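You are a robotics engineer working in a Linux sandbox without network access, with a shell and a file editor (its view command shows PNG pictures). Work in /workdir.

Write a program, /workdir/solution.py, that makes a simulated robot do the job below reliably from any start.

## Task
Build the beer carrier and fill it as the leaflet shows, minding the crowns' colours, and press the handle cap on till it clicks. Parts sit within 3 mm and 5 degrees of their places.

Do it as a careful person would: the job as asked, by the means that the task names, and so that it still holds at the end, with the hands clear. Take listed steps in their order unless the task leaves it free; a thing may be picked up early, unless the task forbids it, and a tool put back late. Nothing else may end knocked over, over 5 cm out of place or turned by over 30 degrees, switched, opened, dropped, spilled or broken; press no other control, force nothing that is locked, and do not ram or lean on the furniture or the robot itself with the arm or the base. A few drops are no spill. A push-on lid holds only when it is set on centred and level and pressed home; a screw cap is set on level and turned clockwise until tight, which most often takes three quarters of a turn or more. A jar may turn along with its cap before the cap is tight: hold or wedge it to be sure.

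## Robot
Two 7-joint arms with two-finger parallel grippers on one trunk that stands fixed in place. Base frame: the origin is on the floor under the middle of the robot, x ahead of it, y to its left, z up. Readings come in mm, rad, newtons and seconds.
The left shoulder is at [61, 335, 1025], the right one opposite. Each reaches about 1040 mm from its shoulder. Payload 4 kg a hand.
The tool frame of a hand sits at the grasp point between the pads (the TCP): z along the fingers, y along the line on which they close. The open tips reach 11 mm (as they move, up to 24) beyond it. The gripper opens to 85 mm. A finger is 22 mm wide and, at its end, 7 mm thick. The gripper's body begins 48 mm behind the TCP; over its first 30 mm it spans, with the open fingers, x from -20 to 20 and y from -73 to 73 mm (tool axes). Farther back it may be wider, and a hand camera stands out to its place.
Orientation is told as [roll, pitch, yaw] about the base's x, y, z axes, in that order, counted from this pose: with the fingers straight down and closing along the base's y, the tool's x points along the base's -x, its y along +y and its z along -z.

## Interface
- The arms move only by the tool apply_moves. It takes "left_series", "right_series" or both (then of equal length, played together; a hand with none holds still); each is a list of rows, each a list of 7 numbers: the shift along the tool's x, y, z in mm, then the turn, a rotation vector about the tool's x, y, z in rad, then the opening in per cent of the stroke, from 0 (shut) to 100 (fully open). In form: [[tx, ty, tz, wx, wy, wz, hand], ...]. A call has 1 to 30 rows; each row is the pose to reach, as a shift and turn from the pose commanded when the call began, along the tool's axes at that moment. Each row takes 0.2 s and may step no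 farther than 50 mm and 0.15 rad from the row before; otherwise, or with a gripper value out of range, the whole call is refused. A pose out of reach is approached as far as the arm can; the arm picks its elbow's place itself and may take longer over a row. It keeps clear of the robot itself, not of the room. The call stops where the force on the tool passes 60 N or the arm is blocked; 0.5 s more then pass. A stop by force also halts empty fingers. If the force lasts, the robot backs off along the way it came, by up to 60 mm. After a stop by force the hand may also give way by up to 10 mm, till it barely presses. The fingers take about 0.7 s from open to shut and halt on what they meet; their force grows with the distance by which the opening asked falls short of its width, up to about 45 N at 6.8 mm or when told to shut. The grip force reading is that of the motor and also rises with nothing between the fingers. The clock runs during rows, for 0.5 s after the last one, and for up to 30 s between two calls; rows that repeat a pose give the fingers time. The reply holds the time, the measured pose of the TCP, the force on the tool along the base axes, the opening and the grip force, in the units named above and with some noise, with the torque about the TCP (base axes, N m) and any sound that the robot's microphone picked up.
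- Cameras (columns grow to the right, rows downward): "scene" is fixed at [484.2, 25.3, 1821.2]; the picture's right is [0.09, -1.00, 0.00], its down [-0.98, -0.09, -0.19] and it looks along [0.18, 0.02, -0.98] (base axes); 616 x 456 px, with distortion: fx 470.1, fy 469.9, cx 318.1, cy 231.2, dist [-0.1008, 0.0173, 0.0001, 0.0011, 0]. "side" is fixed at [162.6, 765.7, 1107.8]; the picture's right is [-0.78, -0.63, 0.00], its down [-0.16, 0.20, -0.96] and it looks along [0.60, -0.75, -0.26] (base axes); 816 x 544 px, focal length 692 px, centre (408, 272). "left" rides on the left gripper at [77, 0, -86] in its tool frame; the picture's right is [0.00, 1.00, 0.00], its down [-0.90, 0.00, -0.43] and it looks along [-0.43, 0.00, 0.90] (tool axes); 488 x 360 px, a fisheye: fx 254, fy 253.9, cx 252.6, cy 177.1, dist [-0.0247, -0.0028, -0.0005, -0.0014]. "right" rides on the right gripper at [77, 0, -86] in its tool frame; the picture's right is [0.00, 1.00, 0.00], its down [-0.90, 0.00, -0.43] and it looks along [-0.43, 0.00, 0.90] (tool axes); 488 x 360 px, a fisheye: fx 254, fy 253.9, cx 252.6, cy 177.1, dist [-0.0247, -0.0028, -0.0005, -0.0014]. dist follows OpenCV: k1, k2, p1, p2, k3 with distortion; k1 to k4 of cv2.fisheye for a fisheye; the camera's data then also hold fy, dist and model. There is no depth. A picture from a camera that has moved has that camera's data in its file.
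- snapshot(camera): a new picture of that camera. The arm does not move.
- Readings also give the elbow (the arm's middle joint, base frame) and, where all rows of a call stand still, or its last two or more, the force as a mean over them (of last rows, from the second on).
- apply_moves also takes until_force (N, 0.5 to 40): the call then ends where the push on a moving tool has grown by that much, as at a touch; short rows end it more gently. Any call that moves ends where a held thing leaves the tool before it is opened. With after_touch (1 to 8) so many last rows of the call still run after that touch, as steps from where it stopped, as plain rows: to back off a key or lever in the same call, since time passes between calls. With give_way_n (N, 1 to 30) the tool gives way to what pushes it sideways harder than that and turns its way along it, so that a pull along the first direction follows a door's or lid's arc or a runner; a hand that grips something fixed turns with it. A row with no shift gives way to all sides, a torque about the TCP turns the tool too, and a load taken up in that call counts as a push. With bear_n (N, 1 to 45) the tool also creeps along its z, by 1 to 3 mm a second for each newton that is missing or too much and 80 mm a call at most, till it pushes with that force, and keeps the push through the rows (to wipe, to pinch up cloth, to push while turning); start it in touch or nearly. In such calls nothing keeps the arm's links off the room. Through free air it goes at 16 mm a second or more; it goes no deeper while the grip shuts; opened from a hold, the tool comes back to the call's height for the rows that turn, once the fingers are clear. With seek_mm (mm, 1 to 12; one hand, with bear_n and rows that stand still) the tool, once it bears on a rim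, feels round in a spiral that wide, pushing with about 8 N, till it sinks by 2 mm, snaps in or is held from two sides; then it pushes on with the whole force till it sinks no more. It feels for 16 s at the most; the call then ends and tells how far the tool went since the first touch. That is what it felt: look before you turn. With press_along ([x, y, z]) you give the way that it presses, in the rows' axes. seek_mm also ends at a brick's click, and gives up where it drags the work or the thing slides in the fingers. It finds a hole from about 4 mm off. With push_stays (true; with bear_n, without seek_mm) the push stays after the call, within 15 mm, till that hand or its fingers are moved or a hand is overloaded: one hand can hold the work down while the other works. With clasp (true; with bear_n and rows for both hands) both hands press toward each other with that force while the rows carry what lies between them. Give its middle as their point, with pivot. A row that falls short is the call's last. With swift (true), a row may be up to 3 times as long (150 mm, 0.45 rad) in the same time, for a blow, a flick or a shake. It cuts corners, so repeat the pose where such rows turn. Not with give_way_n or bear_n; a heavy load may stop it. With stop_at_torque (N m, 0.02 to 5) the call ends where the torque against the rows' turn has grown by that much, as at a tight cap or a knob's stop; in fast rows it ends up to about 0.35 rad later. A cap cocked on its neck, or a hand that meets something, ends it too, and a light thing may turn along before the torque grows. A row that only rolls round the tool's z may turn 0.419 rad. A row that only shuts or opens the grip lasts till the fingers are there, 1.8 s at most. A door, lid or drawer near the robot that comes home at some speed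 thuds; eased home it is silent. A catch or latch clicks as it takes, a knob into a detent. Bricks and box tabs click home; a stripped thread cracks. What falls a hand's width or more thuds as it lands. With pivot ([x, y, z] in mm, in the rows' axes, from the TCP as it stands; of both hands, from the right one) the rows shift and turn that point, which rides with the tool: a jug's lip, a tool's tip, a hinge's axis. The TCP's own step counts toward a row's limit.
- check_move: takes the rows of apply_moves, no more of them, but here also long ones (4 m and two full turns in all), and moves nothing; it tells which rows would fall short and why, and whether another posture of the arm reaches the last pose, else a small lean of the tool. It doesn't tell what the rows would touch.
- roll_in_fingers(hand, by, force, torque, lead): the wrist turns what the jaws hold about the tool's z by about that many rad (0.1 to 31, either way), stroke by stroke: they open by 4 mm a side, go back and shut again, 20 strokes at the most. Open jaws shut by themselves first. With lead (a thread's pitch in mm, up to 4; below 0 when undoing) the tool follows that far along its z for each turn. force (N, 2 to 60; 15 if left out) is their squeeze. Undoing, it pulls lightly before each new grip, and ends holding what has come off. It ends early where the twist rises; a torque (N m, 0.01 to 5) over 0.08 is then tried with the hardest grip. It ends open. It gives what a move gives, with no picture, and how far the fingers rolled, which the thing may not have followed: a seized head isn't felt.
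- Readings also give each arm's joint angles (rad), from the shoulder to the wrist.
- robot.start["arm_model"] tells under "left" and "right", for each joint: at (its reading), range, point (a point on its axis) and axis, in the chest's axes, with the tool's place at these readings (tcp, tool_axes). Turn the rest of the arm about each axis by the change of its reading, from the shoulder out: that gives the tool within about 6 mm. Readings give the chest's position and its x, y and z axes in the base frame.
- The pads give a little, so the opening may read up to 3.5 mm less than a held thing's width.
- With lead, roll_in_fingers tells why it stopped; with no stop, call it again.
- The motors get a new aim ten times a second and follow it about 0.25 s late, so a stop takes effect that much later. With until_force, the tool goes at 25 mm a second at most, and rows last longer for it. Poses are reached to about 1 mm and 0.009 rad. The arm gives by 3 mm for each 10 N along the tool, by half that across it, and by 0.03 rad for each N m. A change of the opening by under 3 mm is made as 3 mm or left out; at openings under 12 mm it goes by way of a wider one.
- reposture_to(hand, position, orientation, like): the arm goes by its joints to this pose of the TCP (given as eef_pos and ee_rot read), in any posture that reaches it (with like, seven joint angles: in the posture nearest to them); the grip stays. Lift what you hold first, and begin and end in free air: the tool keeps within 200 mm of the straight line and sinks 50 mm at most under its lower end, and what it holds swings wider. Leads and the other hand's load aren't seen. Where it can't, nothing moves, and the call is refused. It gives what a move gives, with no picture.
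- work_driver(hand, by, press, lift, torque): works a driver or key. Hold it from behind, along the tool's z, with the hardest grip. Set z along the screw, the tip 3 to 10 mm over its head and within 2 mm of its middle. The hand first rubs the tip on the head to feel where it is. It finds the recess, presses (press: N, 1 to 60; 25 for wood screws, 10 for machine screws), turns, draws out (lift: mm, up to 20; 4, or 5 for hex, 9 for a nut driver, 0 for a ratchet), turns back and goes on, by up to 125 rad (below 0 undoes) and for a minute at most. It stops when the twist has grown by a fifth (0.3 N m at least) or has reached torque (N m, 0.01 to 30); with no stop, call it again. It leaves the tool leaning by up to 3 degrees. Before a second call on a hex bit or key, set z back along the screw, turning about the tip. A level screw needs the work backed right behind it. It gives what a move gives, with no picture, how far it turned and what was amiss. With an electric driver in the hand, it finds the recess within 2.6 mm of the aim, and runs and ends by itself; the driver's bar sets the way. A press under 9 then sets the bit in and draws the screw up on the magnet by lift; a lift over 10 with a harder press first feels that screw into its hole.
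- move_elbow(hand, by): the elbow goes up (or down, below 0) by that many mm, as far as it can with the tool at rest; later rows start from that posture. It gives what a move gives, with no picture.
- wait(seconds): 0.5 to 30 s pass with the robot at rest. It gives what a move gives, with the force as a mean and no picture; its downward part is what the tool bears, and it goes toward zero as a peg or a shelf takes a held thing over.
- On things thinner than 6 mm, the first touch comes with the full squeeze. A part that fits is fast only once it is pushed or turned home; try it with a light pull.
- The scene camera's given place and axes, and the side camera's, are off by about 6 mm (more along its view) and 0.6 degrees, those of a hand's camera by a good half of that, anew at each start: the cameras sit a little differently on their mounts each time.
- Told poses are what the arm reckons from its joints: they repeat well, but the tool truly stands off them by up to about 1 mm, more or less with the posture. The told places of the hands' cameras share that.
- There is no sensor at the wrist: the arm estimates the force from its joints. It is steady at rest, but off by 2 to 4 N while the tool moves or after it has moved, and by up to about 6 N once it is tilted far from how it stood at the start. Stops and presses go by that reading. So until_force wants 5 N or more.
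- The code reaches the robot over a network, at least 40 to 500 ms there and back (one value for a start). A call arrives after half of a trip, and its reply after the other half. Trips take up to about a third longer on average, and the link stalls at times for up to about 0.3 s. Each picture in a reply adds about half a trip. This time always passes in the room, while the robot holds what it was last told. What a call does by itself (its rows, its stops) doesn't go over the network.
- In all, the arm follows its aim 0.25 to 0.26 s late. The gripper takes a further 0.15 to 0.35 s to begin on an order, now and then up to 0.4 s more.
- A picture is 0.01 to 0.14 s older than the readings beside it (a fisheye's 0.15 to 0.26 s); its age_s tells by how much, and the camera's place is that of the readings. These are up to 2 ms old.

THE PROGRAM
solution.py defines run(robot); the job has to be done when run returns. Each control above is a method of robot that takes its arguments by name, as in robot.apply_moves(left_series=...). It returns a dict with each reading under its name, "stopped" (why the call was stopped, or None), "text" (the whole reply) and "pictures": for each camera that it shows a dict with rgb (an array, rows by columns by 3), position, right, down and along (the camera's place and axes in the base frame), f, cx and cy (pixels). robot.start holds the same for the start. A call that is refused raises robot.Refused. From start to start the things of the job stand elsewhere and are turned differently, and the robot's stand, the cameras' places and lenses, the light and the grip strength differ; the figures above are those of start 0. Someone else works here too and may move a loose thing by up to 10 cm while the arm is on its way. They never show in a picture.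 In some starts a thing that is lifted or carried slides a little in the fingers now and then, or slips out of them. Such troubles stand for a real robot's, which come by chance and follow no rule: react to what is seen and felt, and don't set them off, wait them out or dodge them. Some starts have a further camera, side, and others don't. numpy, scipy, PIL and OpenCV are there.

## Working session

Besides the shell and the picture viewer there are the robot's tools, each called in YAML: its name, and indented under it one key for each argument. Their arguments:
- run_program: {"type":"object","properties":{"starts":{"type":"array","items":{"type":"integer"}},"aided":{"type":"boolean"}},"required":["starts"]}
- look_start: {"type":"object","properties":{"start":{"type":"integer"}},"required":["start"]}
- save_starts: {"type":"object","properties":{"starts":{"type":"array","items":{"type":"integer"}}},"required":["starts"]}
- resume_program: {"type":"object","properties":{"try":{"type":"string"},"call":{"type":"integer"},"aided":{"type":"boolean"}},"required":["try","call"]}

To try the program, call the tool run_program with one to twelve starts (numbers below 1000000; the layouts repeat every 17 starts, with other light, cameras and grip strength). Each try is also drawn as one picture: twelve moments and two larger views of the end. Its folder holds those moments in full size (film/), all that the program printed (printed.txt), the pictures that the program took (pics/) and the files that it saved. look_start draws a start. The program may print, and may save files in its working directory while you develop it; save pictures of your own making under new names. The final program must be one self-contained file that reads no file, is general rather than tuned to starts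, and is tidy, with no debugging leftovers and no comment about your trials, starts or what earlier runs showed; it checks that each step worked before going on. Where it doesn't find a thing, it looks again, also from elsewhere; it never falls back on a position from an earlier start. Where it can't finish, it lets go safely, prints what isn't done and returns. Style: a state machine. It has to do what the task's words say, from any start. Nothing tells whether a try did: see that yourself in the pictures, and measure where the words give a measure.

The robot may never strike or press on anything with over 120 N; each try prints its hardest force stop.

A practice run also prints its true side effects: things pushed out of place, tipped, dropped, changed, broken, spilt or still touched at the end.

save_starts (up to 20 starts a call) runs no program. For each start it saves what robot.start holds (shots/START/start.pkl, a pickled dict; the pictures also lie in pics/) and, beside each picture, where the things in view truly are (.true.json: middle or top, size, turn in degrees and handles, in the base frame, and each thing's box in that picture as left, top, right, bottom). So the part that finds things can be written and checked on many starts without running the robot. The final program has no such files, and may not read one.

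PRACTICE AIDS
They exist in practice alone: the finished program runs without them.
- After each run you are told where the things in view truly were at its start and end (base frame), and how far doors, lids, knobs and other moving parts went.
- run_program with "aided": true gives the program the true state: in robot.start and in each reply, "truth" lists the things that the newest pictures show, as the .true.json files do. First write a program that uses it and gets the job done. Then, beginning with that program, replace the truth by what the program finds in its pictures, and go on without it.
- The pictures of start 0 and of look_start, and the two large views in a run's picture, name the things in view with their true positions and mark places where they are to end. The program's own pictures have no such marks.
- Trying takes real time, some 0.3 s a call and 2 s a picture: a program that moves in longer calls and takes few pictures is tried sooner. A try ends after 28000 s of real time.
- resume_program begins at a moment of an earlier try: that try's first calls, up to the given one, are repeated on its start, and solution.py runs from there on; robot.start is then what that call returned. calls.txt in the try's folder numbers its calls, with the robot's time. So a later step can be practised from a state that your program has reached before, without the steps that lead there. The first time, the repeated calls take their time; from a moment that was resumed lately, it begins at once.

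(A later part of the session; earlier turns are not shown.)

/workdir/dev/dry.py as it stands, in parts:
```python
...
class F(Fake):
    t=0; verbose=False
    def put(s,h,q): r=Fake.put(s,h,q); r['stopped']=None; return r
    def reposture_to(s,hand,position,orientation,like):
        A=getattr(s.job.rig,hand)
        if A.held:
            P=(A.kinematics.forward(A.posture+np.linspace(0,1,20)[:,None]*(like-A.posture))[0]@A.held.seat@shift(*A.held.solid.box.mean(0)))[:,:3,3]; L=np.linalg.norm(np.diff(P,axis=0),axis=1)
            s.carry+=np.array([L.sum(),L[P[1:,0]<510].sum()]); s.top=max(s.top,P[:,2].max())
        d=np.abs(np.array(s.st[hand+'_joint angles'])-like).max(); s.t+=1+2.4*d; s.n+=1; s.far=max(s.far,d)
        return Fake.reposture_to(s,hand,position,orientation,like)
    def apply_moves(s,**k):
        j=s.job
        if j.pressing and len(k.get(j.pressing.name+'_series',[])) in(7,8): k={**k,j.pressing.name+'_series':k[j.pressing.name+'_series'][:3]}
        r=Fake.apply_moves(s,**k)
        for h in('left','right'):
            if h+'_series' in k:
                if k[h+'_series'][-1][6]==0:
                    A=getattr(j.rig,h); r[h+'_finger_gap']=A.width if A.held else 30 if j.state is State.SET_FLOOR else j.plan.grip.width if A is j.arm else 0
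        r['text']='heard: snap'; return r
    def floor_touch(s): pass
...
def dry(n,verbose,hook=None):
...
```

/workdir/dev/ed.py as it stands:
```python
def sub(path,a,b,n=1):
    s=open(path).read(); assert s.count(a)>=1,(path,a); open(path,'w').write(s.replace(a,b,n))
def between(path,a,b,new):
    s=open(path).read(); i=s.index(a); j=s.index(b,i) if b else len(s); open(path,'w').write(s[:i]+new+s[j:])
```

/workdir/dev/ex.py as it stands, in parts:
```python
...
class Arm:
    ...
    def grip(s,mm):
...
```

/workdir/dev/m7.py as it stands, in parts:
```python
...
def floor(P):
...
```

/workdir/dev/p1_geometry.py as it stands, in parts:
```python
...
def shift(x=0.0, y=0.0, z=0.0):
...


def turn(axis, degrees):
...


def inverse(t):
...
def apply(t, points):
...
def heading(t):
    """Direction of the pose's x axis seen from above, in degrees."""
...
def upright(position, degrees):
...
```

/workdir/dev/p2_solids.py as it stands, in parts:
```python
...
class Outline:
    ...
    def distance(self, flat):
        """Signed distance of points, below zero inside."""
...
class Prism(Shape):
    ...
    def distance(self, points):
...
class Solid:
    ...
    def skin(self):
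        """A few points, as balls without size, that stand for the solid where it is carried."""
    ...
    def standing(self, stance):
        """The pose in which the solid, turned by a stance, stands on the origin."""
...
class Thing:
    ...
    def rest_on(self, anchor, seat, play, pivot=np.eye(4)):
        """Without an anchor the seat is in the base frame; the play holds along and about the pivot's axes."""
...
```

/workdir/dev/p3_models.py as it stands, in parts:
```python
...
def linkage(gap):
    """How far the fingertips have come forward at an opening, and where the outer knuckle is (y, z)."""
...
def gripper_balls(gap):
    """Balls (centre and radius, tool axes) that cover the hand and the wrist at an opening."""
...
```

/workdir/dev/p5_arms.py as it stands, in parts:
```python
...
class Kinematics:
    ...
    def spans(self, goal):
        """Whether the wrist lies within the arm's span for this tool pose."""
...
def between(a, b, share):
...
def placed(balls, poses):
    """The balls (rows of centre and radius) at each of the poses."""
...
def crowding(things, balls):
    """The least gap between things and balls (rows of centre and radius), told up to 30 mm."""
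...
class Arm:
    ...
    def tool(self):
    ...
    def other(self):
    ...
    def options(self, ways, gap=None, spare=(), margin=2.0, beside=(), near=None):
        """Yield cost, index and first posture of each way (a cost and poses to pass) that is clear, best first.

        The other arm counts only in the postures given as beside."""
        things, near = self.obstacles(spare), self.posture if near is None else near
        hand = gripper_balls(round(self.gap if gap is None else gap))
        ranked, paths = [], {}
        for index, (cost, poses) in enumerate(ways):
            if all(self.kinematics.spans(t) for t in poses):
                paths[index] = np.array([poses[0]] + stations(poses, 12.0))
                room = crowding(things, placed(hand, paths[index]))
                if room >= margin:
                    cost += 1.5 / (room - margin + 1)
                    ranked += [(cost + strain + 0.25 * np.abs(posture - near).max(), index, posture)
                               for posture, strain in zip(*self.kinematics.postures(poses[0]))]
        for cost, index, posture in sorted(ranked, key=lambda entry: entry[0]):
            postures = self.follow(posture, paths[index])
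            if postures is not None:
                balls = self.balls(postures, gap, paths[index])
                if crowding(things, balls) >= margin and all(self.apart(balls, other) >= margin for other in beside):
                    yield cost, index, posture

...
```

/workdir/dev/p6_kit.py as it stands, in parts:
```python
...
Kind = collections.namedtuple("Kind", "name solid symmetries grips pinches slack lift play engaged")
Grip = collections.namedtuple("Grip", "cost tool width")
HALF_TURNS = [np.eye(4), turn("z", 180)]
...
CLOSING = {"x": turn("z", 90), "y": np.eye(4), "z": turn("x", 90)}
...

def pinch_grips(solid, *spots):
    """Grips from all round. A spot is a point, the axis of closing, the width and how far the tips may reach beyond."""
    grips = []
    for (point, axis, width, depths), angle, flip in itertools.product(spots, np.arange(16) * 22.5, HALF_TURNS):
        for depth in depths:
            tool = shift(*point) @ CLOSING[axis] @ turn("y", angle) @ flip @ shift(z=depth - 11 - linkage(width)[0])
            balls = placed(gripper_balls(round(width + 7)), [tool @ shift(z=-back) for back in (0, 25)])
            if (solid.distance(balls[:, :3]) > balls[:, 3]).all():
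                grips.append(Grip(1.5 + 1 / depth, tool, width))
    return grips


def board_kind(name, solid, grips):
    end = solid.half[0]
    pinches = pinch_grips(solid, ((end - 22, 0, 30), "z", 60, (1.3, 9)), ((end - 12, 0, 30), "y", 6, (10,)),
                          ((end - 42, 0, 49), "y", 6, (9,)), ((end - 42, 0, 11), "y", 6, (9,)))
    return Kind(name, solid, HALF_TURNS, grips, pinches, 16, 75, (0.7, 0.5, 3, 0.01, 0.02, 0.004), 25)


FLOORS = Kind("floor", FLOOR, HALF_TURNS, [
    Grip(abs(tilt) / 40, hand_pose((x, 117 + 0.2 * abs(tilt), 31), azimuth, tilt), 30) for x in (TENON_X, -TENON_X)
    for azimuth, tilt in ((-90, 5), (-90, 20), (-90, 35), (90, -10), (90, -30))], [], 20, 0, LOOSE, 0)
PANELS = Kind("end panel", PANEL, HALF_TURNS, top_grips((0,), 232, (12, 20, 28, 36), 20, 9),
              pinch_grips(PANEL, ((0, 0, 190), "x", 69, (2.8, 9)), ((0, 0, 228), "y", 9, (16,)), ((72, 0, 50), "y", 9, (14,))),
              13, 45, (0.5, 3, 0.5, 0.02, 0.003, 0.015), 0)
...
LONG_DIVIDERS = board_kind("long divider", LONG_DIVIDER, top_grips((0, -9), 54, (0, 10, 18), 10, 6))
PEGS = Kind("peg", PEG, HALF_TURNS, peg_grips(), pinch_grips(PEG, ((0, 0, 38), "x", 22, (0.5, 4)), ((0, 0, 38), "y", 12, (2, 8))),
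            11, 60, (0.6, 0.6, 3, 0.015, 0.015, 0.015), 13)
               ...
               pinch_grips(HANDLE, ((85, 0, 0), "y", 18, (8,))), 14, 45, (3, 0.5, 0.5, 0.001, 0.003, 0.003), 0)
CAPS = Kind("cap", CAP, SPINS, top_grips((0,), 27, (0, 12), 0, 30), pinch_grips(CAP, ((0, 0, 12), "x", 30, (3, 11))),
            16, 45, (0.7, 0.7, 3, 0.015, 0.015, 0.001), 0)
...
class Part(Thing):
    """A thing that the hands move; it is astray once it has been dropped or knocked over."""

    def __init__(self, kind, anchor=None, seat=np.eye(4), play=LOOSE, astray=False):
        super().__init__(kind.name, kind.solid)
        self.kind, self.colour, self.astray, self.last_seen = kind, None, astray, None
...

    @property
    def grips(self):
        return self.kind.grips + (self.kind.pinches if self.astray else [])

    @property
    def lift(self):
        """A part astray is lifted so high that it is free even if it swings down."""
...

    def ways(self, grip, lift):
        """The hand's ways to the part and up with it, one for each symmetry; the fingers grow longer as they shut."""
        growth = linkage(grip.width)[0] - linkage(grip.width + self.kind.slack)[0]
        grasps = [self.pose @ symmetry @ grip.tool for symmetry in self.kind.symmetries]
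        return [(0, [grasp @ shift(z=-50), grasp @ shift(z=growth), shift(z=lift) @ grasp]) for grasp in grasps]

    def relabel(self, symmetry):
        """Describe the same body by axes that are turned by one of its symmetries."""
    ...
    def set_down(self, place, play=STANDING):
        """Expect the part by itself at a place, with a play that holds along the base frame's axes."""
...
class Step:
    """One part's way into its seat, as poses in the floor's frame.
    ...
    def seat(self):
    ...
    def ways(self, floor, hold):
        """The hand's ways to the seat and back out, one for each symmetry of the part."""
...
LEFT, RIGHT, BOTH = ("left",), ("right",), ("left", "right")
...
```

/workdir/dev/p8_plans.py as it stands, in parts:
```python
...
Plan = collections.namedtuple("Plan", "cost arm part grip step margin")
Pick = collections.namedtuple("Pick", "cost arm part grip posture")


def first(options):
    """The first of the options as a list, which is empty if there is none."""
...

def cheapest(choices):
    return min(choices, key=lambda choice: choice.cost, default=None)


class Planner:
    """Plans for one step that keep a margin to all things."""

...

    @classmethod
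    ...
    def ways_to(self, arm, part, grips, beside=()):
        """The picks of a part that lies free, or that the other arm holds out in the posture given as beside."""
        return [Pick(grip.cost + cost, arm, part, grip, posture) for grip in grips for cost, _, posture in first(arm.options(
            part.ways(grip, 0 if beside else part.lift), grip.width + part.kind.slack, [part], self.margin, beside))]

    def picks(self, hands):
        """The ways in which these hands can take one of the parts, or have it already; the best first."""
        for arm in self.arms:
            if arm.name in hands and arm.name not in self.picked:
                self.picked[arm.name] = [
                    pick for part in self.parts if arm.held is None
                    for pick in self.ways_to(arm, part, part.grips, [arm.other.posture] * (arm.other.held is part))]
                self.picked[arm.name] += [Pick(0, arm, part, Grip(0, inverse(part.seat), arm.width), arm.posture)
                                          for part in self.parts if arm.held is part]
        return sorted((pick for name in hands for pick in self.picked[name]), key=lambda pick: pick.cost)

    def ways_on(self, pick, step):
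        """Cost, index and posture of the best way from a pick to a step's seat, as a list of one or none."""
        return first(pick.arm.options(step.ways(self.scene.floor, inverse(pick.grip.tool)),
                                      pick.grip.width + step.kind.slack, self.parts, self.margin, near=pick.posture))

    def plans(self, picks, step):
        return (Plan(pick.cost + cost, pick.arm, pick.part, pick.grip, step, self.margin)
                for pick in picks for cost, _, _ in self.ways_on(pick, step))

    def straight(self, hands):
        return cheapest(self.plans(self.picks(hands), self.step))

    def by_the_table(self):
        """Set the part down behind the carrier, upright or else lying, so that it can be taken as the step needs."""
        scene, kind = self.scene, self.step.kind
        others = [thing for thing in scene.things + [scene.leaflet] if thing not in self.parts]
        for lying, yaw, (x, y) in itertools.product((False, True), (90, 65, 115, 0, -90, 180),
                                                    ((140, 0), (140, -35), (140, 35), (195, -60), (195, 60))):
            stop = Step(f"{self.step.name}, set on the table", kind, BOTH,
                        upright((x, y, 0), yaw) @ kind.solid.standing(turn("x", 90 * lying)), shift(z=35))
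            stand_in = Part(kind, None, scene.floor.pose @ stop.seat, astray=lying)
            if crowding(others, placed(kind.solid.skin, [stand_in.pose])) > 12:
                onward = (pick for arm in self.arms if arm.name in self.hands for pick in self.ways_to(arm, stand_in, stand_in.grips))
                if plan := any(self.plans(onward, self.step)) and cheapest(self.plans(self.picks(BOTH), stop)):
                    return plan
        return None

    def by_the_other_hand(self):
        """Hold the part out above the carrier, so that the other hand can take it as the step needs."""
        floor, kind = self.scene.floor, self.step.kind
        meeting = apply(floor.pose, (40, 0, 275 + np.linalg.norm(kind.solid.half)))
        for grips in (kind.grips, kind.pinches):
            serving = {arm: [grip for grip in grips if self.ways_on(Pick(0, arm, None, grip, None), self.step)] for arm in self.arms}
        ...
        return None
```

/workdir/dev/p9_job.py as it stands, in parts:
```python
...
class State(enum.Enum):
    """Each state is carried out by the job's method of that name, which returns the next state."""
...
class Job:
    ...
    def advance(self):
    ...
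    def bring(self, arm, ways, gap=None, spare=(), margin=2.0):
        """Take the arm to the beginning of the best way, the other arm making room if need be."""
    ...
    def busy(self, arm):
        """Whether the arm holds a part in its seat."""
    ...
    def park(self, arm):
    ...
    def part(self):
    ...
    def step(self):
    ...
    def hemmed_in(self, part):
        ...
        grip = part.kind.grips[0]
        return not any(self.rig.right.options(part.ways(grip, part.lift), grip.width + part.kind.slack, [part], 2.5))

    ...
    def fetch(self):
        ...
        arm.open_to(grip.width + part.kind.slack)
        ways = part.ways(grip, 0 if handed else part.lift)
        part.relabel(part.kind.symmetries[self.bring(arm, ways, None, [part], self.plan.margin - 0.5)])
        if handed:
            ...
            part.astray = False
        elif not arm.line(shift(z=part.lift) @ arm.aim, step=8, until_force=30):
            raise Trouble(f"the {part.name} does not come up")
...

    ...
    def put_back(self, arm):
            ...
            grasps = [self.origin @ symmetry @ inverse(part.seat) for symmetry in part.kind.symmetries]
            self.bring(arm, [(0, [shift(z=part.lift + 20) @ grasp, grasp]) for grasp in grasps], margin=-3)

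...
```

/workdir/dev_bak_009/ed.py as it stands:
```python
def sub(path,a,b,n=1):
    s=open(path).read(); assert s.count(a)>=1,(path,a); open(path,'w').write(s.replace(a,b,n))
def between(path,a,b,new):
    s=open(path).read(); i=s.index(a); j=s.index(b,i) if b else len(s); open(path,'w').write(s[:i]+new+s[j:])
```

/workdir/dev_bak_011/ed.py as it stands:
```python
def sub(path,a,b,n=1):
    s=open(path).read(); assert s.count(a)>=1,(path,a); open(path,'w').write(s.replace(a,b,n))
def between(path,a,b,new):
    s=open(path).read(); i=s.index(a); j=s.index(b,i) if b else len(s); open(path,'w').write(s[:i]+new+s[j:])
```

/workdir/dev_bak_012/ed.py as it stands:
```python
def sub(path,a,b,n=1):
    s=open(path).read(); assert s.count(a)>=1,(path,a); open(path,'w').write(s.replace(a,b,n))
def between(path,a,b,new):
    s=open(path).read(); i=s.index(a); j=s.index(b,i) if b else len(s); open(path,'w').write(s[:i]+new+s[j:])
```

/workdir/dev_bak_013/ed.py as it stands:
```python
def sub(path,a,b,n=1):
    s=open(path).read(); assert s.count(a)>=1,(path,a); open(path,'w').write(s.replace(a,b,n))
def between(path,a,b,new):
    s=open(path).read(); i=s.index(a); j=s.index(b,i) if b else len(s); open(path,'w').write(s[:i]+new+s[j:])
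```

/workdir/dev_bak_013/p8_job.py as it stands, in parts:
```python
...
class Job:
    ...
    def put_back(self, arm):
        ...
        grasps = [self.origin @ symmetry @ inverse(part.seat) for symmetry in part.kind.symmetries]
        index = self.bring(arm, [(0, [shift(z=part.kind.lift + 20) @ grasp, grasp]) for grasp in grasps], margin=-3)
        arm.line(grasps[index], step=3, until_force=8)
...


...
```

```bash
cd /workdir/dev; cat > dry2.py <<'E'
"""Drop recovery on the kinematic stand-in: dry2.py layout seed count [kinds]"""
import sys,copy,time
import dry
from lib import *
import lib,harness
n,seed,count=map(int,sys.argv[1:4]); only=sys.argv[4:]
rng=np.random.default_rng(seed)
def snapshot(j): 
    f=j.rig.robot
    return (dict(f.st),j.rig.reading,[(a,a.aim,a.opening,a.held,a.width,a.hand.pose,a.hand.solid) for a in j.rig.arms],[(t,t.pose,t.anchor,t.seat,t.play,t.pivot,getattr(t,'astray',None)) for t in j.scene.things],[s.part for s in j.steps],j.pressing,j.plan)
def restore(j,s):
    j.rig.robot.st,j.rig.reading=dict(s[0]),s[1]
    for a,*r in s[2]: a.aim,a.opening,a.held,a.width,a.hand.pose,a.hand.solid=r
    for t,p,an,se,pl,pv,ast in s[3]: t.rest_on(an,se,pl,pv); t.pose=p; t.astray=ast
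    for st,p in zip(j.steps,s[4]): st.part=p
    j.pressing,j.plan=s[5:]; j.tries=0; j.proofs=None; j.state=State.CARRY
seen=set()
def hook(j):
    if j.state is not State.CARRY or j.step in seen or j.step not in j.steps: return
    seen.add(j.step); step,part=j.step,j.part
    if only and not any(o in step.name for o in only): return
    s=snapshot(j)
    for _ in range(count):
        j.arm.held=None; others=[t for t in j.scene.things if t is not part]+[j.scene.table,j.scene.leaflet]
        while True:
            k=part.kind; opts={'peg':[1,1,1,3],'cap':[0,1,2],'handle':[0]}.get(k.name,[1]); ti=rng.choice(opts)
            P=upright((rng.uniform(540,860),rng.uniform(-350,450),TABLE_Z),rng.uniform(0,360))@k.solid.standing(RESTING[ti])
            pts=apply(P,k.solid.skin[:,:3])
            if pts[:,0].min()<505: continue
            for h in np.arange(0,27,.5):
                if crowding(others,placed(k.solid.skin,[shift(z=h)@P]))>-.01: break
            else: continue
            if h>9 and k not in FLAT_KINDS: continue
            P=shift(z=h)@P; break
        part.astray=True; part.set_down(P); j.state=State.CHOOSE; j.park(j.arm.other) if not j.busy(j.arm.other) else None
        line=f'{step.name[:20]:20} t{ti} at {np.round(part.centre)} h{h:.0f} yaw {heading(P):4.0f}:'; t=time.time(); msgs=[]; lib.print=lambda *a:msgs.append(' '.join(map(str,a)))
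        for _ in range(40):
            st=j.state
            if step.part is not None or st in(State.GIVE_UP,State.END) or st is State.PRESS_CAP: break
            t1=time.time(); j.advance()
            if st is State.CHOOSE and j.state in(State.FETCH,State.CARRY):
                g=[g is j.plan.grip for g in k.grips]; line+=f" [{j.arm.name[0]} {'held' if j.state is State.CARRY else 'std' if any(g) else 'pinch%d'%j.plan.grip.width} {'direct' if j.step is step else 'offer' if isinstance(j.step,Offer) else 'stop'+('L' if j.step.seat[2,2]<.5 else '')} m{j.plan.margin} {time.time()-t1:.0f}s]"
            if st is State.CHOOSE and j.state is State.CHOOSE: break
        print(('OK  ' if step.part is not None or st is State.PRESS_CAP else 'FAIL'),line,f'cpu {time.time()-t:.0f}',msgs[:2] or '',flush=True)
        restore(j,s)
Arm.travel=dry._travel
dry.dry(n,False,hook)
E
export OMP_NUM_THREADS=1; (timeout 570 python dry2.py 0 1 3 panel peg rail > /tmp/d1.txt 2>&1 &  timeout 570 python dry2.py 3 2 3 divider "of the far" handle > /tmp/d2.txt 2>&1; wait); cat /tmp/d1.txt /tmp/d2.txt | cut -c1-230
```

```text
FAIL peg for the far left t1 at [ 844. -235.  754.] h8 yaw  -18: cpu 134 ['choose: there is no way to fit the peg for the far left hole']
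OK   peg for the far left t1 at [712. -86. 746.] h0 yaw  -76: [l pinch22 stop m0.5 28s] [l held stop m2.5 8s] [r std direct m2.5 0s] cpu 38 
FAIL peg for the far left t1 at [ 685. -243.  754.] h8 yaw  145: cpu 129 ['choose: there is no way to fit the peg for the far left hole']
FAIL peg for the near lef t1 at [772.  83. 746.] h0 yaw  100: cpu 116 ['choose: there is no way to fit the peg for the near left hole']
FAIL peg for the near lef t1 at [850.  63. 746.] h0 yaw   42: cpu 112 ['choose: there is no way to fit the peg for the near left hole']
FAIL right cross divider  t1 at [750. 100. 743.] h0 yaw   54: cpu 8 ['choose: there is no way to fit the right cross divider']
OK   right cross divider  t1 at [743. 424. 766.] h22 yaw -114: [l pinch60 offer m2.5 3s] [l held offer m2.5 1s] [r std direct m2.5 2s] cpu 10 
OK   right cross divider  t1 at [642. 389. 766.] h22 yaw  170: [l pinch60 offer m2.5 4s] [l held offer m2.5 2s] [r std direct m2.5 2s] cpu 11 
FAIL left cross divider   t1 at [605. 358. 752.] h8 yaw -115: cpu 9 ['choose: there is no way to fit the left cross divider']
OK   left cross divider   t1 at [812. 166. 765.] h22 yaw  146: [l pinch60 offer m2.5 11s] [l held offer m2.5 1s] [r std direct m2.5 4s] cpu 18 
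OK   left cross divider   t1 at [680. 364. 766.] h22 yaw -139: [l pinch60 offer m0.5 5s] [l held offer m2.5 1s] [r std direct m2.5 2s] cpu 12 
FAIL long divider         t1 at [805.  48. 743.] h0 yaw -111: cpu 13 ['choose: there is no way to fit the long divider']
OK   long divider         t1 at [686. 368. 766.] h22 yaw  -59: [l pinch60 offer m0.5 7s] [r std direct m2.5 2s] cpu 10 
OK   long divider         t1 at [663. 429. 766.] h22 yaw -147: [l pinch60 offer m2.5 4s] [l held offer m2.5 4s] [r std direct m2.5 2s] cpu 13 
FAIL yellow bottle of the t1 at [785. -24. 767.] h0 yaw   71: cpu 104 ['choose: there is no way to fit the yellow bottle of the far row']
FAIL yellow bottle of the t1 at [738.  53. 767.] h0 yaw  -23: cpu 98 ['choose: there is no way to fit the yellow bottle of the far row']
OK   yellow bottle of the t1 at [780. 110. 767.] h0 yaw -138: [l pinch55 stop m2.5 4s] [r std direct m0.5 5s] cpu 13 
FAIL black bottle of the  t1 at [760.  94. 767.] h0 yaw   15: cpu 95 ['choose: there is no way to fit the black bottle of the far row']
```

```bash
cd /workdir/dev; python - <<'E'
from ed import *
sub('dry2.py',"        line=f'{step.name[:20]:20}","""        if os.environ.get('WHY'):
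            for m in (2.5,.5):
                pl=Planner(j.scene,step,[part],m); pk=pl.picks(BOTH); print('   margin',m,'picks',[(p.arm.name[0],p.grip.width,int(np.degrees(np.arccos(p.grip.tool[2,2]))),round(p.cost,1)) for p in pk][:14])
            if not pk:
                for a in j.rig.arms:
                    c=collections.Counter(w.split(':')[1].split(' ')[0] for g in part.grips for w in why(a,part.ways(g,part.lift),g.width+k.slack,[part],.5,99).split(' | ')); print('   ',a.name,c)
        line=f'{step.name[:20]:20}""")
sub('dry2.py',"        for _ in range(40):","        for _ in range(0 if os.environ.get('WHY') else 40):")
sub('dry2.py',"msgs=[];","msgs=[]; st=None;")
E
export OMP_NUM_THREADS=1 WHY=1; (timeout 570 python dry2.py 0 1 3 "peg for" > /tmp/d1.txt 2>&1 &  timeout 570 python dry2.py 3 2 3 divider "yellow bottle of the far" > /tmp/d2.txt 2>&1; wait); cat /tmp/d1.txt /tmp/d2.txt | cut -c1-260
```

```text
   margin 2.5 picks []
   margin 0.5 picks []
    left Counter({'span': 258, 'hand-floor': 8, 'hand-handle': 4})
    right Counter({'span': 217, 'hand-bottle': 19, 'hand-handle': 16, 'hand-cap': 9, 'hand-floor': 8, 'hand-mat': 1})
FAIL peg for the far left t1 at [ 844. -235.  754.] h8 yaw  -18: cpu 0 
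   margin 2.5 picks [('r', 22, 89, np.float64(4.5)), ('r', 22, 90, np.float64(4.5)), ('r', 22, 90, np.float64(5.9)), ('r', 22, 89, np.float64(5.9))]
   margin 0.5 picks [('r', 22, 90, np.float64(2.7)), ('r', 22, 89, np.float64(2.7)), ('r', 22, 90, np.float64(4.0)), ('r', 22, 89, np.float64(4.0)), ('l', 22, 112, np.float64(4.1)), ('l', 22, 112, np.float64(4.1)), ('r', 22, 89, np.float64(4.2)), ('r', 22, 90,
FAIL peg for the far left t1 at [712. -86. 746.] h0 yaw  -76: cpu 0 
   margin 2.5 picks []
   margin 0.5 picks []
    left Counter({'span': 237, 'hand-floor': 17, 'hand-table': 8, 'hand-handle': 8})
    right Counter({'span': 166, 'hand-table': 36, 'hand-bottle': 26, 'hand-mat': 20, 'hand-handle': 12, 'hand-floor': 8, 'hand-peg': 2})
FAIL peg for the far left t1 at [ 685. -243.  754.] h8 yaw  145: cpu 0 
   margin 2.5 picks []
   margin 0.5 picks [('l', 22, 67, np.float64(4.3)), ('l', 22, 67, np.float64(4.3)), ('l', 22, 67, np.float64(5.0)), ('l', 22, 67, np.float64(5.0))]
FAIL peg for the near lef t1 at [772.  83. 746.] h0 yaw  100: cpu 0 
   margin 2.5 picks []
   margin 0.5 picks []
    left Counter({'span': 214, 'hand-floor': 24, 'hand-rack': 12, 'hand-table': 8, 'hand-peg': 8, 'hand-cross': 4})
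    right Counter({'span': 242, 'hand-floor': 16, 'hand-mat': 8, 'hand-bottle': 4})
FAIL peg for the near lef t1 at [850.  63. 746.] h0 yaw   42: cpu 0 
   margin 2.5 picks []
   margin 0.5 picks []
    left Counter({'span': 134, 'hand-table': 77, 'hand-end': 23, 'hand-side': 16, 'hand-cross': 8, 'hand-floor': 8, 'hand-long': 4})
    right Counter({'span': 238, 'hand-table': 20, 'hand-floor': 8, 'hand-cross': 4})
FAIL peg for the near lef t1 at [623. 322. 754.] h8 yaw -177: cpu 0 
handle cap                 r part18 grip0 cost 1.8 m2.5 | fetch 2x 6s cpu0.3 carry 2x 5s cpu0.3 len 328 off 0 top 962 inspect 5x 18s cpu0.4
start 0 done 21 of 21 transit 526s cpu 84s calls 391
   margin 2.5 picks []
   margin 0.5 picks []
    left Counter({'span': 187, 'hand-rack': 21, 'hand-side': 11, 'hand-table': 11, 'hand-end': 10, 'hand-floor': 8})
    right Counter({'span': 194, 'hand-end': 14, 'hand-mat': 12, 'hand-side': 11, 'hand-floor': 8, 'hand-table': 5, 'hand-handle': 2, 'hand-peg': 2})
FAIL right cross divider  t1 at [750. 100. 743.] h0 yaw   54: cpu 0 
   margin 2.5 picks [('l', 60, 90, np.float64(2.3)), ('l', 60, 90, np.float64(2.4)), ('l', 60, 90, np.float64(2.7)), ('l', 60, 90, np.float64(2.8)), ('l', 60, 90, np.float64(2.9)), ('l', 60, 90, np.float64(3.1)), ('l', 60, 90, np.float64(3.2))]
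   margin 0.5 picks [('l', 60, 90, np.float64(2.2)), ('l', 60, 90, np.float64(2.3)), ('l', 60, 90, np.float64(2.5)), ('l', 60, 90, np.float64(2.8)), ('l', 60, 90, np.float64(2.9)), ('l', 60, 90, np.float64(3.0)), ('l', 60, 90, np.float64(3.0)), ('l', 60, 89, n
FAIL right cross divider  t1 at [743. 424. 766.] h22 yaw -114: cpu 0 
   margin 2.5 picks [('l', 60, 89, np.float64(2.0)), ('l', 60, 89, np.float64(2.2)), ('l', 60, 89, np.float64(2.5)), ('l', 60, 89, np.float64(2.5)), ('l', 60, 89, np.float64(2.6)), ('l', 60, 89, np.float64(2.6)), ('l', 60, 89, np.float64(2.7)), ('l', 60, 90, n
   margin 0.5 picks [('l', 60, 89, np.float64(1.9)), ('l', 60, 89, np.float64(2.1)), ('l', 60, 89, np.float64(2.4)), ('l', 60, 90, np.float64(2.4)), ('l', 60, 90, np.float64(2.5)), ('l', 60, 89, np.float64(2.5)), ('l', 60, 89, np.float64(2.5)), ('l', 60, 90, n
FAIL right cross divider  t1 at [642. 389. 766.] h22 yaw  170: cpu 0 
   margin 2.5 picks []
   margin 0.5 picks []
    left Counter({'span': 122, 'hand-table': 82, 'hand-rack': 30, 'hand-floor': 6, 'hand-end': 4, 'hand-long': 2, 'hand-side': 2})
    right Counter({'span': 206, 'hand-table': 28, 'hand-floor': 6, 'hand-end': 4, 'hand-side': 2, 'hand-rack': 2})
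FAIL left cross divider   t1 at [605. 358. 752.] h8 yaw -115: cpu 0 
   margin 2.5 picks [('l', 60, 90, np.float64(2.6)), ('l', 60, 90, np.float64(3.0)), ('l', 60, 90, np.float64(3.5))]
   margin 0.5 picks [('l', 60, 90, np.float64(2.5)), ('l', 60, 90, np.float64(3.0)), ('l', 60, 90, np.float64(3.2))]
FAIL left cross divider   t1 at [812. 166. 765.] h22 yaw  146: cpu 0 
   margin 2.5 picks []
   margin 0.5 picks [('l', 60, 90, np.float64(3.1)), ('l', 60, 90, np.float64(3.6))]
FAIL left cross divider   t1 at [680. 364. 766.] h22 yaw -139: cpu 0 
   margin 2.5 picks []
   margin 0.5 picks []
    left Counter({'span': 186, 'hand-floor': 23, 'hand-rack': 21, 'hand-end': 12, 'hand-table': 2, 'hand-mat': 2, 'hand-peg': 2})
    right Counter({'span': 192, 'hand-floor': 21, 'hand-bottle': 16, 'hand-end': 9, 'hand-mat': 8, 'hand-handle': 2})
FAIL long divider         t1 at [805.  48. 743.] h0 yaw -111: cpu 0 
   margin 2.5 picks []
   margin 0.5 picks [('l', 60, 89, np.float64(3.2)), ('l', 60, 90, np.float64(3.2)), ('l', 60, 90, np.float64(3.3)), ('l', 60, 90, np.float64(3.3)), ('l', 60, 89, np.float64(3.4)), ('l', 60, 90, np.float64(3.4)), ('l', 60, 90, np.float64(3.4)), ('l', 60, 90, n
FAIL long divider         t1 at [686. 368. 766.] h22 yaw  -59: cpu 0 
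   margin 2.5 picks [('l', 60, 89, np.float64(1.9)), ('l', 60, 89, np.float64(2.1)), ('l', 60, 89, np.float64(2.3)), ('l', 60, 89, np.float64(2.5)), ('r', 60, 90, np.float64(2.5)), ('l', 60, 89, np.float64(2.5)), ('l', 60, 89, np.float64(2.6)), ('l', 60, 89, n
   margin 0.5 picks [('l', 60, 89, np.float64(1.9)), ('l', 60, 89, np.float64(2.0)), ('l', 60, 89, np.float64(2.2)), ('r', 60, 90, np.float64(2.3)), ('l', 60, 89, np.float64(2.4)), ('l', 60, 89, np.float64(2.5)), ('r', 60, 90, np.float64(2.5)), ('l', 60, 89, n
FAIL long divider         t1 at [663. 429. 766.] h22 yaw -147: cpu 0 
   margin 2.5 picks [('l', 55, 67, np.float64(3.2)), ('l', 55, 67, np.float64(3.2))]
   margin 0.5 picks [('l', 55, 67, np.float64(2.5)), ('l', 55, 67, np.float64(2.5))]
FAIL yellow bottle of the t1 at [785. -24. 767.] h0 yaw   71: cpu 0 
   margin 2.5 picks []
   margin 0.5 picks []
    left Counter({'span': 309, 'hand-table': 52, 'hand-end': 38, 'hand-side': 18, 'hand-cross': 10, 'hand-long': 4, 'hand-floor': 1})
    right Counter({'span': 286, 'hand-table': 56, 'hand-end': 27, 'hand-side': 14, 'hand-cross': 14, 'hand-mat': 13, 'hand-bottle': 11, 'hand-handle': 5, 'hand-long': 4, 'hand-peg': 1, 'hand-floor': 1})
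FAIL yellow bottle of the t1 at [738.  53. 767.] h0 yaw  -23: cpu 0 
   margin 2.5 picks [('l', 55, 112, np.float64(2.0)), ('l', 55, 112, np.float64(2.0)), ('l', 55, 112, np.float64(2.8)), ('l', 55, 112, np.float64(2.8))]
   margin 0.5 picks [('l', 55, 112, np.float64(2.0)), ('l', 55, 112, np.float64(2.0)), ('l', 55, 112, np.float64(2.8)), ('l', 55, 112, np.float64(2.8))]
FAIL yellow bottle of the t1 at [780. 110. 767.] h0 yaw -138: cpu 0 
handle cap                 r part18 grip0 cost 1.8 m2.5 | fetch 2x 6s cpu0.4 carry 2x 5s cpu0.3 len 321 off 0 top 962 inspect 5x 17s cpu0.4
start 3 done 21 of 21 transit 580s cpu 108s calls 405
```

```bash
cd /workdir/dev; python - <<'E'
from ed import *
K='p6_kit.py'
between(K,'def pinch_grips(','FLOORS = Kind','''def pinch_grips(solid, *spots):
    """Grips from all round. A spot is a point, the axis of closing, the width and how far the tips may reach beyond."""
    grips = []
    for (point, axis, width, depths), side, lean in itertools.product(spots, (0, 90, 180, 270), range(-45, 46, 15)):
        length, slant = 11 + linkage(width)[0], math.radians(lean)
        ahead, corner = length * math.sin(slant) - 0.15 * lean, length * math.cos(slant) + 11 * abs(math.sin(slant))
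        for depth in depths:
            tool = shift(*point) @ CLOSING[axis] @ turn("y", side) @ shift(-ahead, 0, depth - corner) @ turn("y", lean)
            balls = placed(gripper_balls(round(width + 7)), [tool @ shift(z=-back) for back in (0, 25)])
            if (solid.distance(balls[:, :3]) > balls[:, 3]).all():
                grips += [Grip(1.5 + (1 + abs(lean) / 10) / depth, tool @ flip, width) for flip in HALF_TURNS]
    return grips


def board_kind(name, solid, grips):
    end = solid.half[0]
    pinches = pinch_grips(solid, ((end - 22, 0, 30), "z", 60, (1.6, 9)), ((10, 0, 30), "z", 60, (1.6, 9)),
                          ((end - 12, 0, 30), "y", 6, (10,)), ((end - 42, 0, 49), "y", 6, (9,)), ((end - 42, 0, 11), "y", 6, (9,)))
    return Kind(name, solid, HALF_TURNS, grips, pinches, 16, 75, (0.7, 0.5, 3, 0.01, 0.02, 0.004), 25)


''')
sub(K,'(2.8, 9)','(3.1, 9)')
sub(K,'((0, 0, 38), "x", 22, (0.5, 4)), ((0, 0, 38), "y", 12, (2, 8))','((0, 0, 37), "x", 22, (4.6,)), ((0, 0, 37), "y", 12, (7,))')
sub(K,'"x", 30, (3, 11)','"x", 30, (9,)')
sub(K,'''    @property
    def lift(self):
        """A part astray is lifted so high that it is free even if it swings down."""
        return max(90, 1.7 * np.linalg.norm(self.solid.half)) if self.astray else self.kind.lift

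    def ways(self, grip, lift):''','''    def lift(self, grip):
        """A part astray is lifted so high that it is free even if it swings down."""
        return 60 + 1.7 * np.linalg.norm(grip.tool[:3, 3] - self.solid.centre) if self.astray else self.kind.lift

    def ways(self, grip, handed=False):''')
sub(K,'''        grasps = [self.pose @ symmetry @ grip.tool for symmetry in self.kind.symmetries]
        return [(0, [grasp @ shift(z=-50), grasp @ shift(z=growth), shift(z=lift) @ grasp]) for grasp in grasps]''','''        grasps, lift = [self.pose @ symmetry @ grip.tool for symmetry in self.kind.symmetries], 0 if handed else self.lift(grip)
        return [(0, [grasp @ shift(z=-50), grasp @ shift(z=growth), shift(z=lift) @ grasp]) for grasp in grasps]''')
sub('p5_arms.py','if all(self.kinematics.spans(t) for t in poses):','if poses[0][2, 2] < 0.15 and all(self.kinematics.spans(t) for t in poses):')
P='p9_job.py'
sub(P,'part.ways(grip, part.lift)','part.ways(grip)')
sub(P,'''        ways = part.ways(grip, 0 if handed else part.lift)
        part.relabel(part.kind.symmetries[self.bring(arm, ways, None,''','''        part.relabel(part.kind.symmetries[self.bring(arm, part.ways(grip, handed), None,''')
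sub(P,'shift(z=part.lift) @','shift(z=part.lift(grip)) @')
sub(P,'shift(z=part.lift + 20)','shift(z=part.kind.lift + 20)')
Q='p8_plans.py'
sub(Q,'part.ways(grip, 0 if beside else part.lift)','part.ways(grip, bool(beside))')
between(Q,'    def picks(self, hands)','    def by_the_other_hand','''    def picks(self, hands):
        """The ways in which these hands can take one of the parts, or have it already; the best first."""
        for arm in self.arms:
            if arm.name in hands and arm.name not in self.picked:
                self.picked[arm.name] = [pick for part in self.parts for pick in self.picks_of(arm, part)]
        return sorted((pick for name in hands for pick in self.picked[name]), key=lambda pick: pick.cost)

    def picks_of(self, arm, part):
        if arm.held is part:
            return [Pick(0, arm, part, Grip(0, inverse(part.seat), arm.width), arm.posture)]
        if arm.held and arm.held.kind is not part.kind:
            return []
        return self.ways_to(arm, part, part.grips, [arm.other.posture] if arm.other.held is part else [])

    def ways_on(self, pick, step):
        """Cost, index and posture of the best way from a pick to a step's seat, as a list of one or none."""
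        return first(pick.arm.options(step.ways(self.scene.floor, inverse(pick.grip.tool)),
                                      pick.grip.width + step.kind.slack, [pick.part], self.margin, near=pick.posture))

    def cheapest(self, hands, step):
        plans = [Plan(pick.cost + cost, pick.arm, pick.part, pick.grip, step, self.margin)
                 for pick in self.picks(hands) for cost, _, _ in self.ways_on(pick, step)]
        return min(plans, key=lambda plan: plan.cost, default=None)

    def straight(self, hands):
        return self.cheapest(hands, self.step)

    def by_the_table(self, stances=(0, 90)):
        """Set the part down behind the carrier, upright or else lying, so that it can be taken as the step needs."""
        scene, kind = self.scene, self.step.kind
        others = [thing for thing in scene.things + [scene.leaflet] if thing not in self.parts]
        for stance, yaw, (x, y) in itertools.product(stances, (90, 65, 115, 0, -90, 180), SPARE_SPOTS):
            stop = Step(f"{self.step.name}, set on the table", kind, BOTH,
                        upright((x, y, 0), yaw) @ kind.solid.standing(turn("x", stance)), shift(z=35))
            stand_in = Part(kind, None, scene.floor.pose @ stop.seat, astray=stance > 0)
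            if crowding(others, placed(kind.solid.skin, [stand_in.pose])) > 12 and (plan := self.cheapest(BOTH, stop)):
                onward = Planner(scene, self.step, [stand_in], self.margin)
                if onward.straight(self.hands) or stance and onward.by_the_table((0,)):
                    return plan
        return None

''')
between(Q,'def cheapest(choices)','class Planner','')
sub(Q,'''part grip posture")
''','''part grip posture")
SPARE_SPOTS = ((140, 0), (140, -35), (140, 35), (130, -95), (130, 95))
''')
sub(Q,'''        for grips in (kind.grips, kind.pinches):''','''        for grips in (kind.grips, kind.pinches) if self.picks(BOTH) else ():''')
D='dry2.py'
sub(D,'part.ways(g,part.lift)','part.ways(g)')
sub(D,"""    s=snapshot(j)
""","""    s=snapshot(j); f=j.rig.robot; f.path=[]; j.advance(); path=np.vstack(f.path); restore(j,s)
""")
sub(D,"P=upright((rng.uniform(540,860),rng.uniform(-350,450),TABLE_Z),rng.uniform(0,360))","P=upright((*(path[rng.integers(len(path)),:2]+rng.normal(0,45,2)),TABLE_Z),rng.uniform(0,360))")
sub('dry.py',"            s.carry+=","            s.path.append(P[1:][L>4]); s.carry+=")
sub('dry.py',"    t=0; verbose=False","    t=0; verbose=False; path=[]")
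E
export OMP_NUM_THREADS=1; (timeout 570 python dry2.py 0 1 3 panel peg rail > /tmp/d1.txt 2>&1 &  timeout 570 python dry2.py 3 2 3 divider "of the far" handle > /tmp/d2.txt 2>&1; wait); cat /tmp/d1.txt /tmp/d2.txt | sed 's/choose: there is no way to fit the.*/NOWAY/' | cut -c1-200
```

```text
OK   peg for the far left t1 at [747. -16. 746.] h0 yaw  -18: [r pinch22 stopL m0.5 4s] [r held stopL m2.5 6s] [r std stop m2.5 1s] [r held stop m2.5 9s] [r std direct m2.5 0s] cpu 25 
FAIL peg for the far left t1 at [ 693. -133.  746.] h0 yaw  147: cpu 3 ['NOWAY
OK   peg for the far left t1 at [731. -10. 746.] h0 yaw -166: [l std direct m2.5 1s] [l held direct m2.5 4s] cpu 6 
OK   peg for the near lef t1 at [698.   7. 746.] h0 yaw   -7: [r pinch22 stopL m0.5 39s] [r held stopL m2.5 10s] [l std direct m2.5 1s] [l held direct m2.5 8s] cpu 61 
OK   peg for the near lef t1 at [673.  26. 746.] h0 yaw  100: [l pinch22 stopL m0.5 23s] [l held stopL m0.5 16s] [l std direct m2.5 1s] [l held direct m2.5 8s] cpu 52 
FAIL peg for the near lef t1 at [809. -13. 746.] h0 yaw   14: [l pinch22 stopL m-1.0 70s] cpu 146 ['NOWAY
OK   right end panel      t1 at [654. -45. 768.] h24 yaw  -50: [l pinch69 direct m0.5 2s] [l held direct m2.5 0s] cpu 4 
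OK   right end panel      t1 at [650. -70. 768.] h24 yaw  -62: [l pinch69 direct m2.5 1s] [l held direct m2.5 0s] cpu 3 
OK   right end panel      t1 at [634.  -0. 768.] h24 yaw -149: [l pinch69 direct m2.5 1s] [l held direct m2.5 0s] cpu 4 
/workdir/dev/p5_arms.py:332: UserWarning: Gimbal lock detected. Setting third angle to zero since it is not possible to uniquely determine all angles.
  if all(self.swing(goal, like) for goal, like in zip(goals, chain)):
/workdir/dev/fake.py:15: UserWarning: Gimbal lock detected. Setting third angle to zero since it is not possible to uniquely determine all angles.
  return s.put(hand,s.K[hand].reach(np.array([like]),T)[0][0])
/workdir/dev/fake.py:23: UserWarning: Gimbal lock detected. Setting third angle to zero since it is not possible to uniquely determine all angles.
  s.put(h,q[0]); s.st[h+'_finger_gap']=max(rows[-1][6]*.85,6)
OK   left end panel       t1 at [657. 499. 766.] h22 yaw  -88: [l pinch69 direct m2.5 3s] [l held direct m2.5 0s] cpu 8 
OK   left end panel       t1 at [679. 472. 766.] h22 yaw   73: [l pinch69 offer m2.5 22s] [r pinch9 direct m2.5 0s] cpu 26 
OK   left end panel       t1 at [760. 468. 766.] h22 yaw  -70: [l pinch69 direct m-1.0 5s] [l held direct m2.5 0s] cpu 7 
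FAIL far right peg        t1 at [ 610. -133.  754.] h8 yaw  136: cpu 5 ['NOWAY
FAIL far right peg        t1 at [ 669. -133.  754.] h8 yaw -110: cpu 7 ['NOWAY
FAIL far right peg        t1 at [ 555. -239.  754.] h8 yaw   50: cpu 4 ['NOWAY
FAIL near right peg       t1 at [ 619. -102.  746.] h0 yaw -145: cpu 8 ['NOWAY
FAIL near right peg       t1 at [ 554. -114.  746.] h0 yaw  118: cpu 5 ['NOWAY
FAIL near right peg       t3 at [ 635. -123.  759.] h8 yaw -103: cpu 9 ['NOWAY
FAIL far left peg         t3 at [806. 216. 759.] h8 yaw  -76: cpu 3 ['NOWAY
FAIL far left peg         t1 at [766. 118. 746.] h0 yaw  -33: cpu 5 ['NOWAY
FAIL far left peg         t1 at [739. 195. 754.] h8 yaw  108: cpu 4 ['NOWAY
FAIL near left peg        t1 at [597. 199. 754.] h8 yaw   32: cpu 4 ['NOWAY
FAIL near left peg        t1 at [717. 117. 746.] h0 yaw -171: cpu 4 ['NOWAY
OK   near left peg        t3 at [603. 255. 759.] h8 yaw  156: [l pinch12 stop m2.5 2s] [l held stop m2.5 3s] [l std direct m2.5 0s] cpu 10 
OK   far side rail        t1 at [643. 362. 765.] h22 yaw   76: [l pinch60 offer m2.5 7s] [l held offer m2.5 2s] [r std direct m2.5 3s] cpu 19 
OK   far side rail        t1 at [665.  36. 767.] h24 yaw -151: [r pinch60 offer m0.5 13s] [l pinch6 offer m2.5 20s] [r std direct m2.5 0s] cpu 58 
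FAIL right cross divider  t1 at [597.  12. 767.] h24 yaw -114: cpu 17 ['NOWAY
FAIL right cross divider  t1 at [593.  47. 767.] h24 yaw   36: [l pinch60 offer m-1.0 35s] [r pinch6 offer m2.5 11s] cpu 70 ['carry: the right arm finds no clear way', 'NOWAY
FAIL right cross divider  t1 at [638.  37. 767.] h24 yaw -143: [l pinch60 offer m0.5 10s] cpu 59 ['NOWAY
FAIL left cross divider   t1 at [669.  71. 767.] h24 yaw -153: cpu 13 ['NOWAY
OK   left cross divider   t1 at [646. 221. 766.] h22 yaw  -14: [l pinch60 offer m2.5 8s] [l held offer m2.5 8s] [r std direct m2.5 2s] cpu 21 
OK   left cross divider   t1 at [802. 157. 765.] h22 yaw  164: [l pinch60 offer m2.5 12s] [l held offer m2.5 1s] [r std direct m2.5 2s] cpu 18 
OK   long divider         t1 at [699. 145. 765.] h22 yaw  -74: [l pinch60 offer m2.5 6s] [l held offer m2.5 2s] [r std direct m2.5 2s] cpu 13 
OK   long divider         t1 at [687. 275. 766.] h22 yaw  -63: [l pinch60 offer m2.5 21s] [r std direct m2.5 2s] cpu 28 
OK   long divider         t1 at [647. 258. 766.] h22 yaw  104: [l pinch60 offer m2.5 20s] [l held offer m2.5 3s] [r std direct m2.5 5s] cpu 34 
FAIL yellow bottle of the t1 at [ 675. -291.  775.] h8 yaw  -23: cpu 8 ['NOWAY
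FAIL yellow bottle of the t1 at [ 724. -269.  775.] h8 yaw   48: cpu 8 ['NOWAY
FAIL yellow bottle of the t1 at [ 685. -233.  775.] h8 yaw -135: cpu 11 ['NOWAY
```

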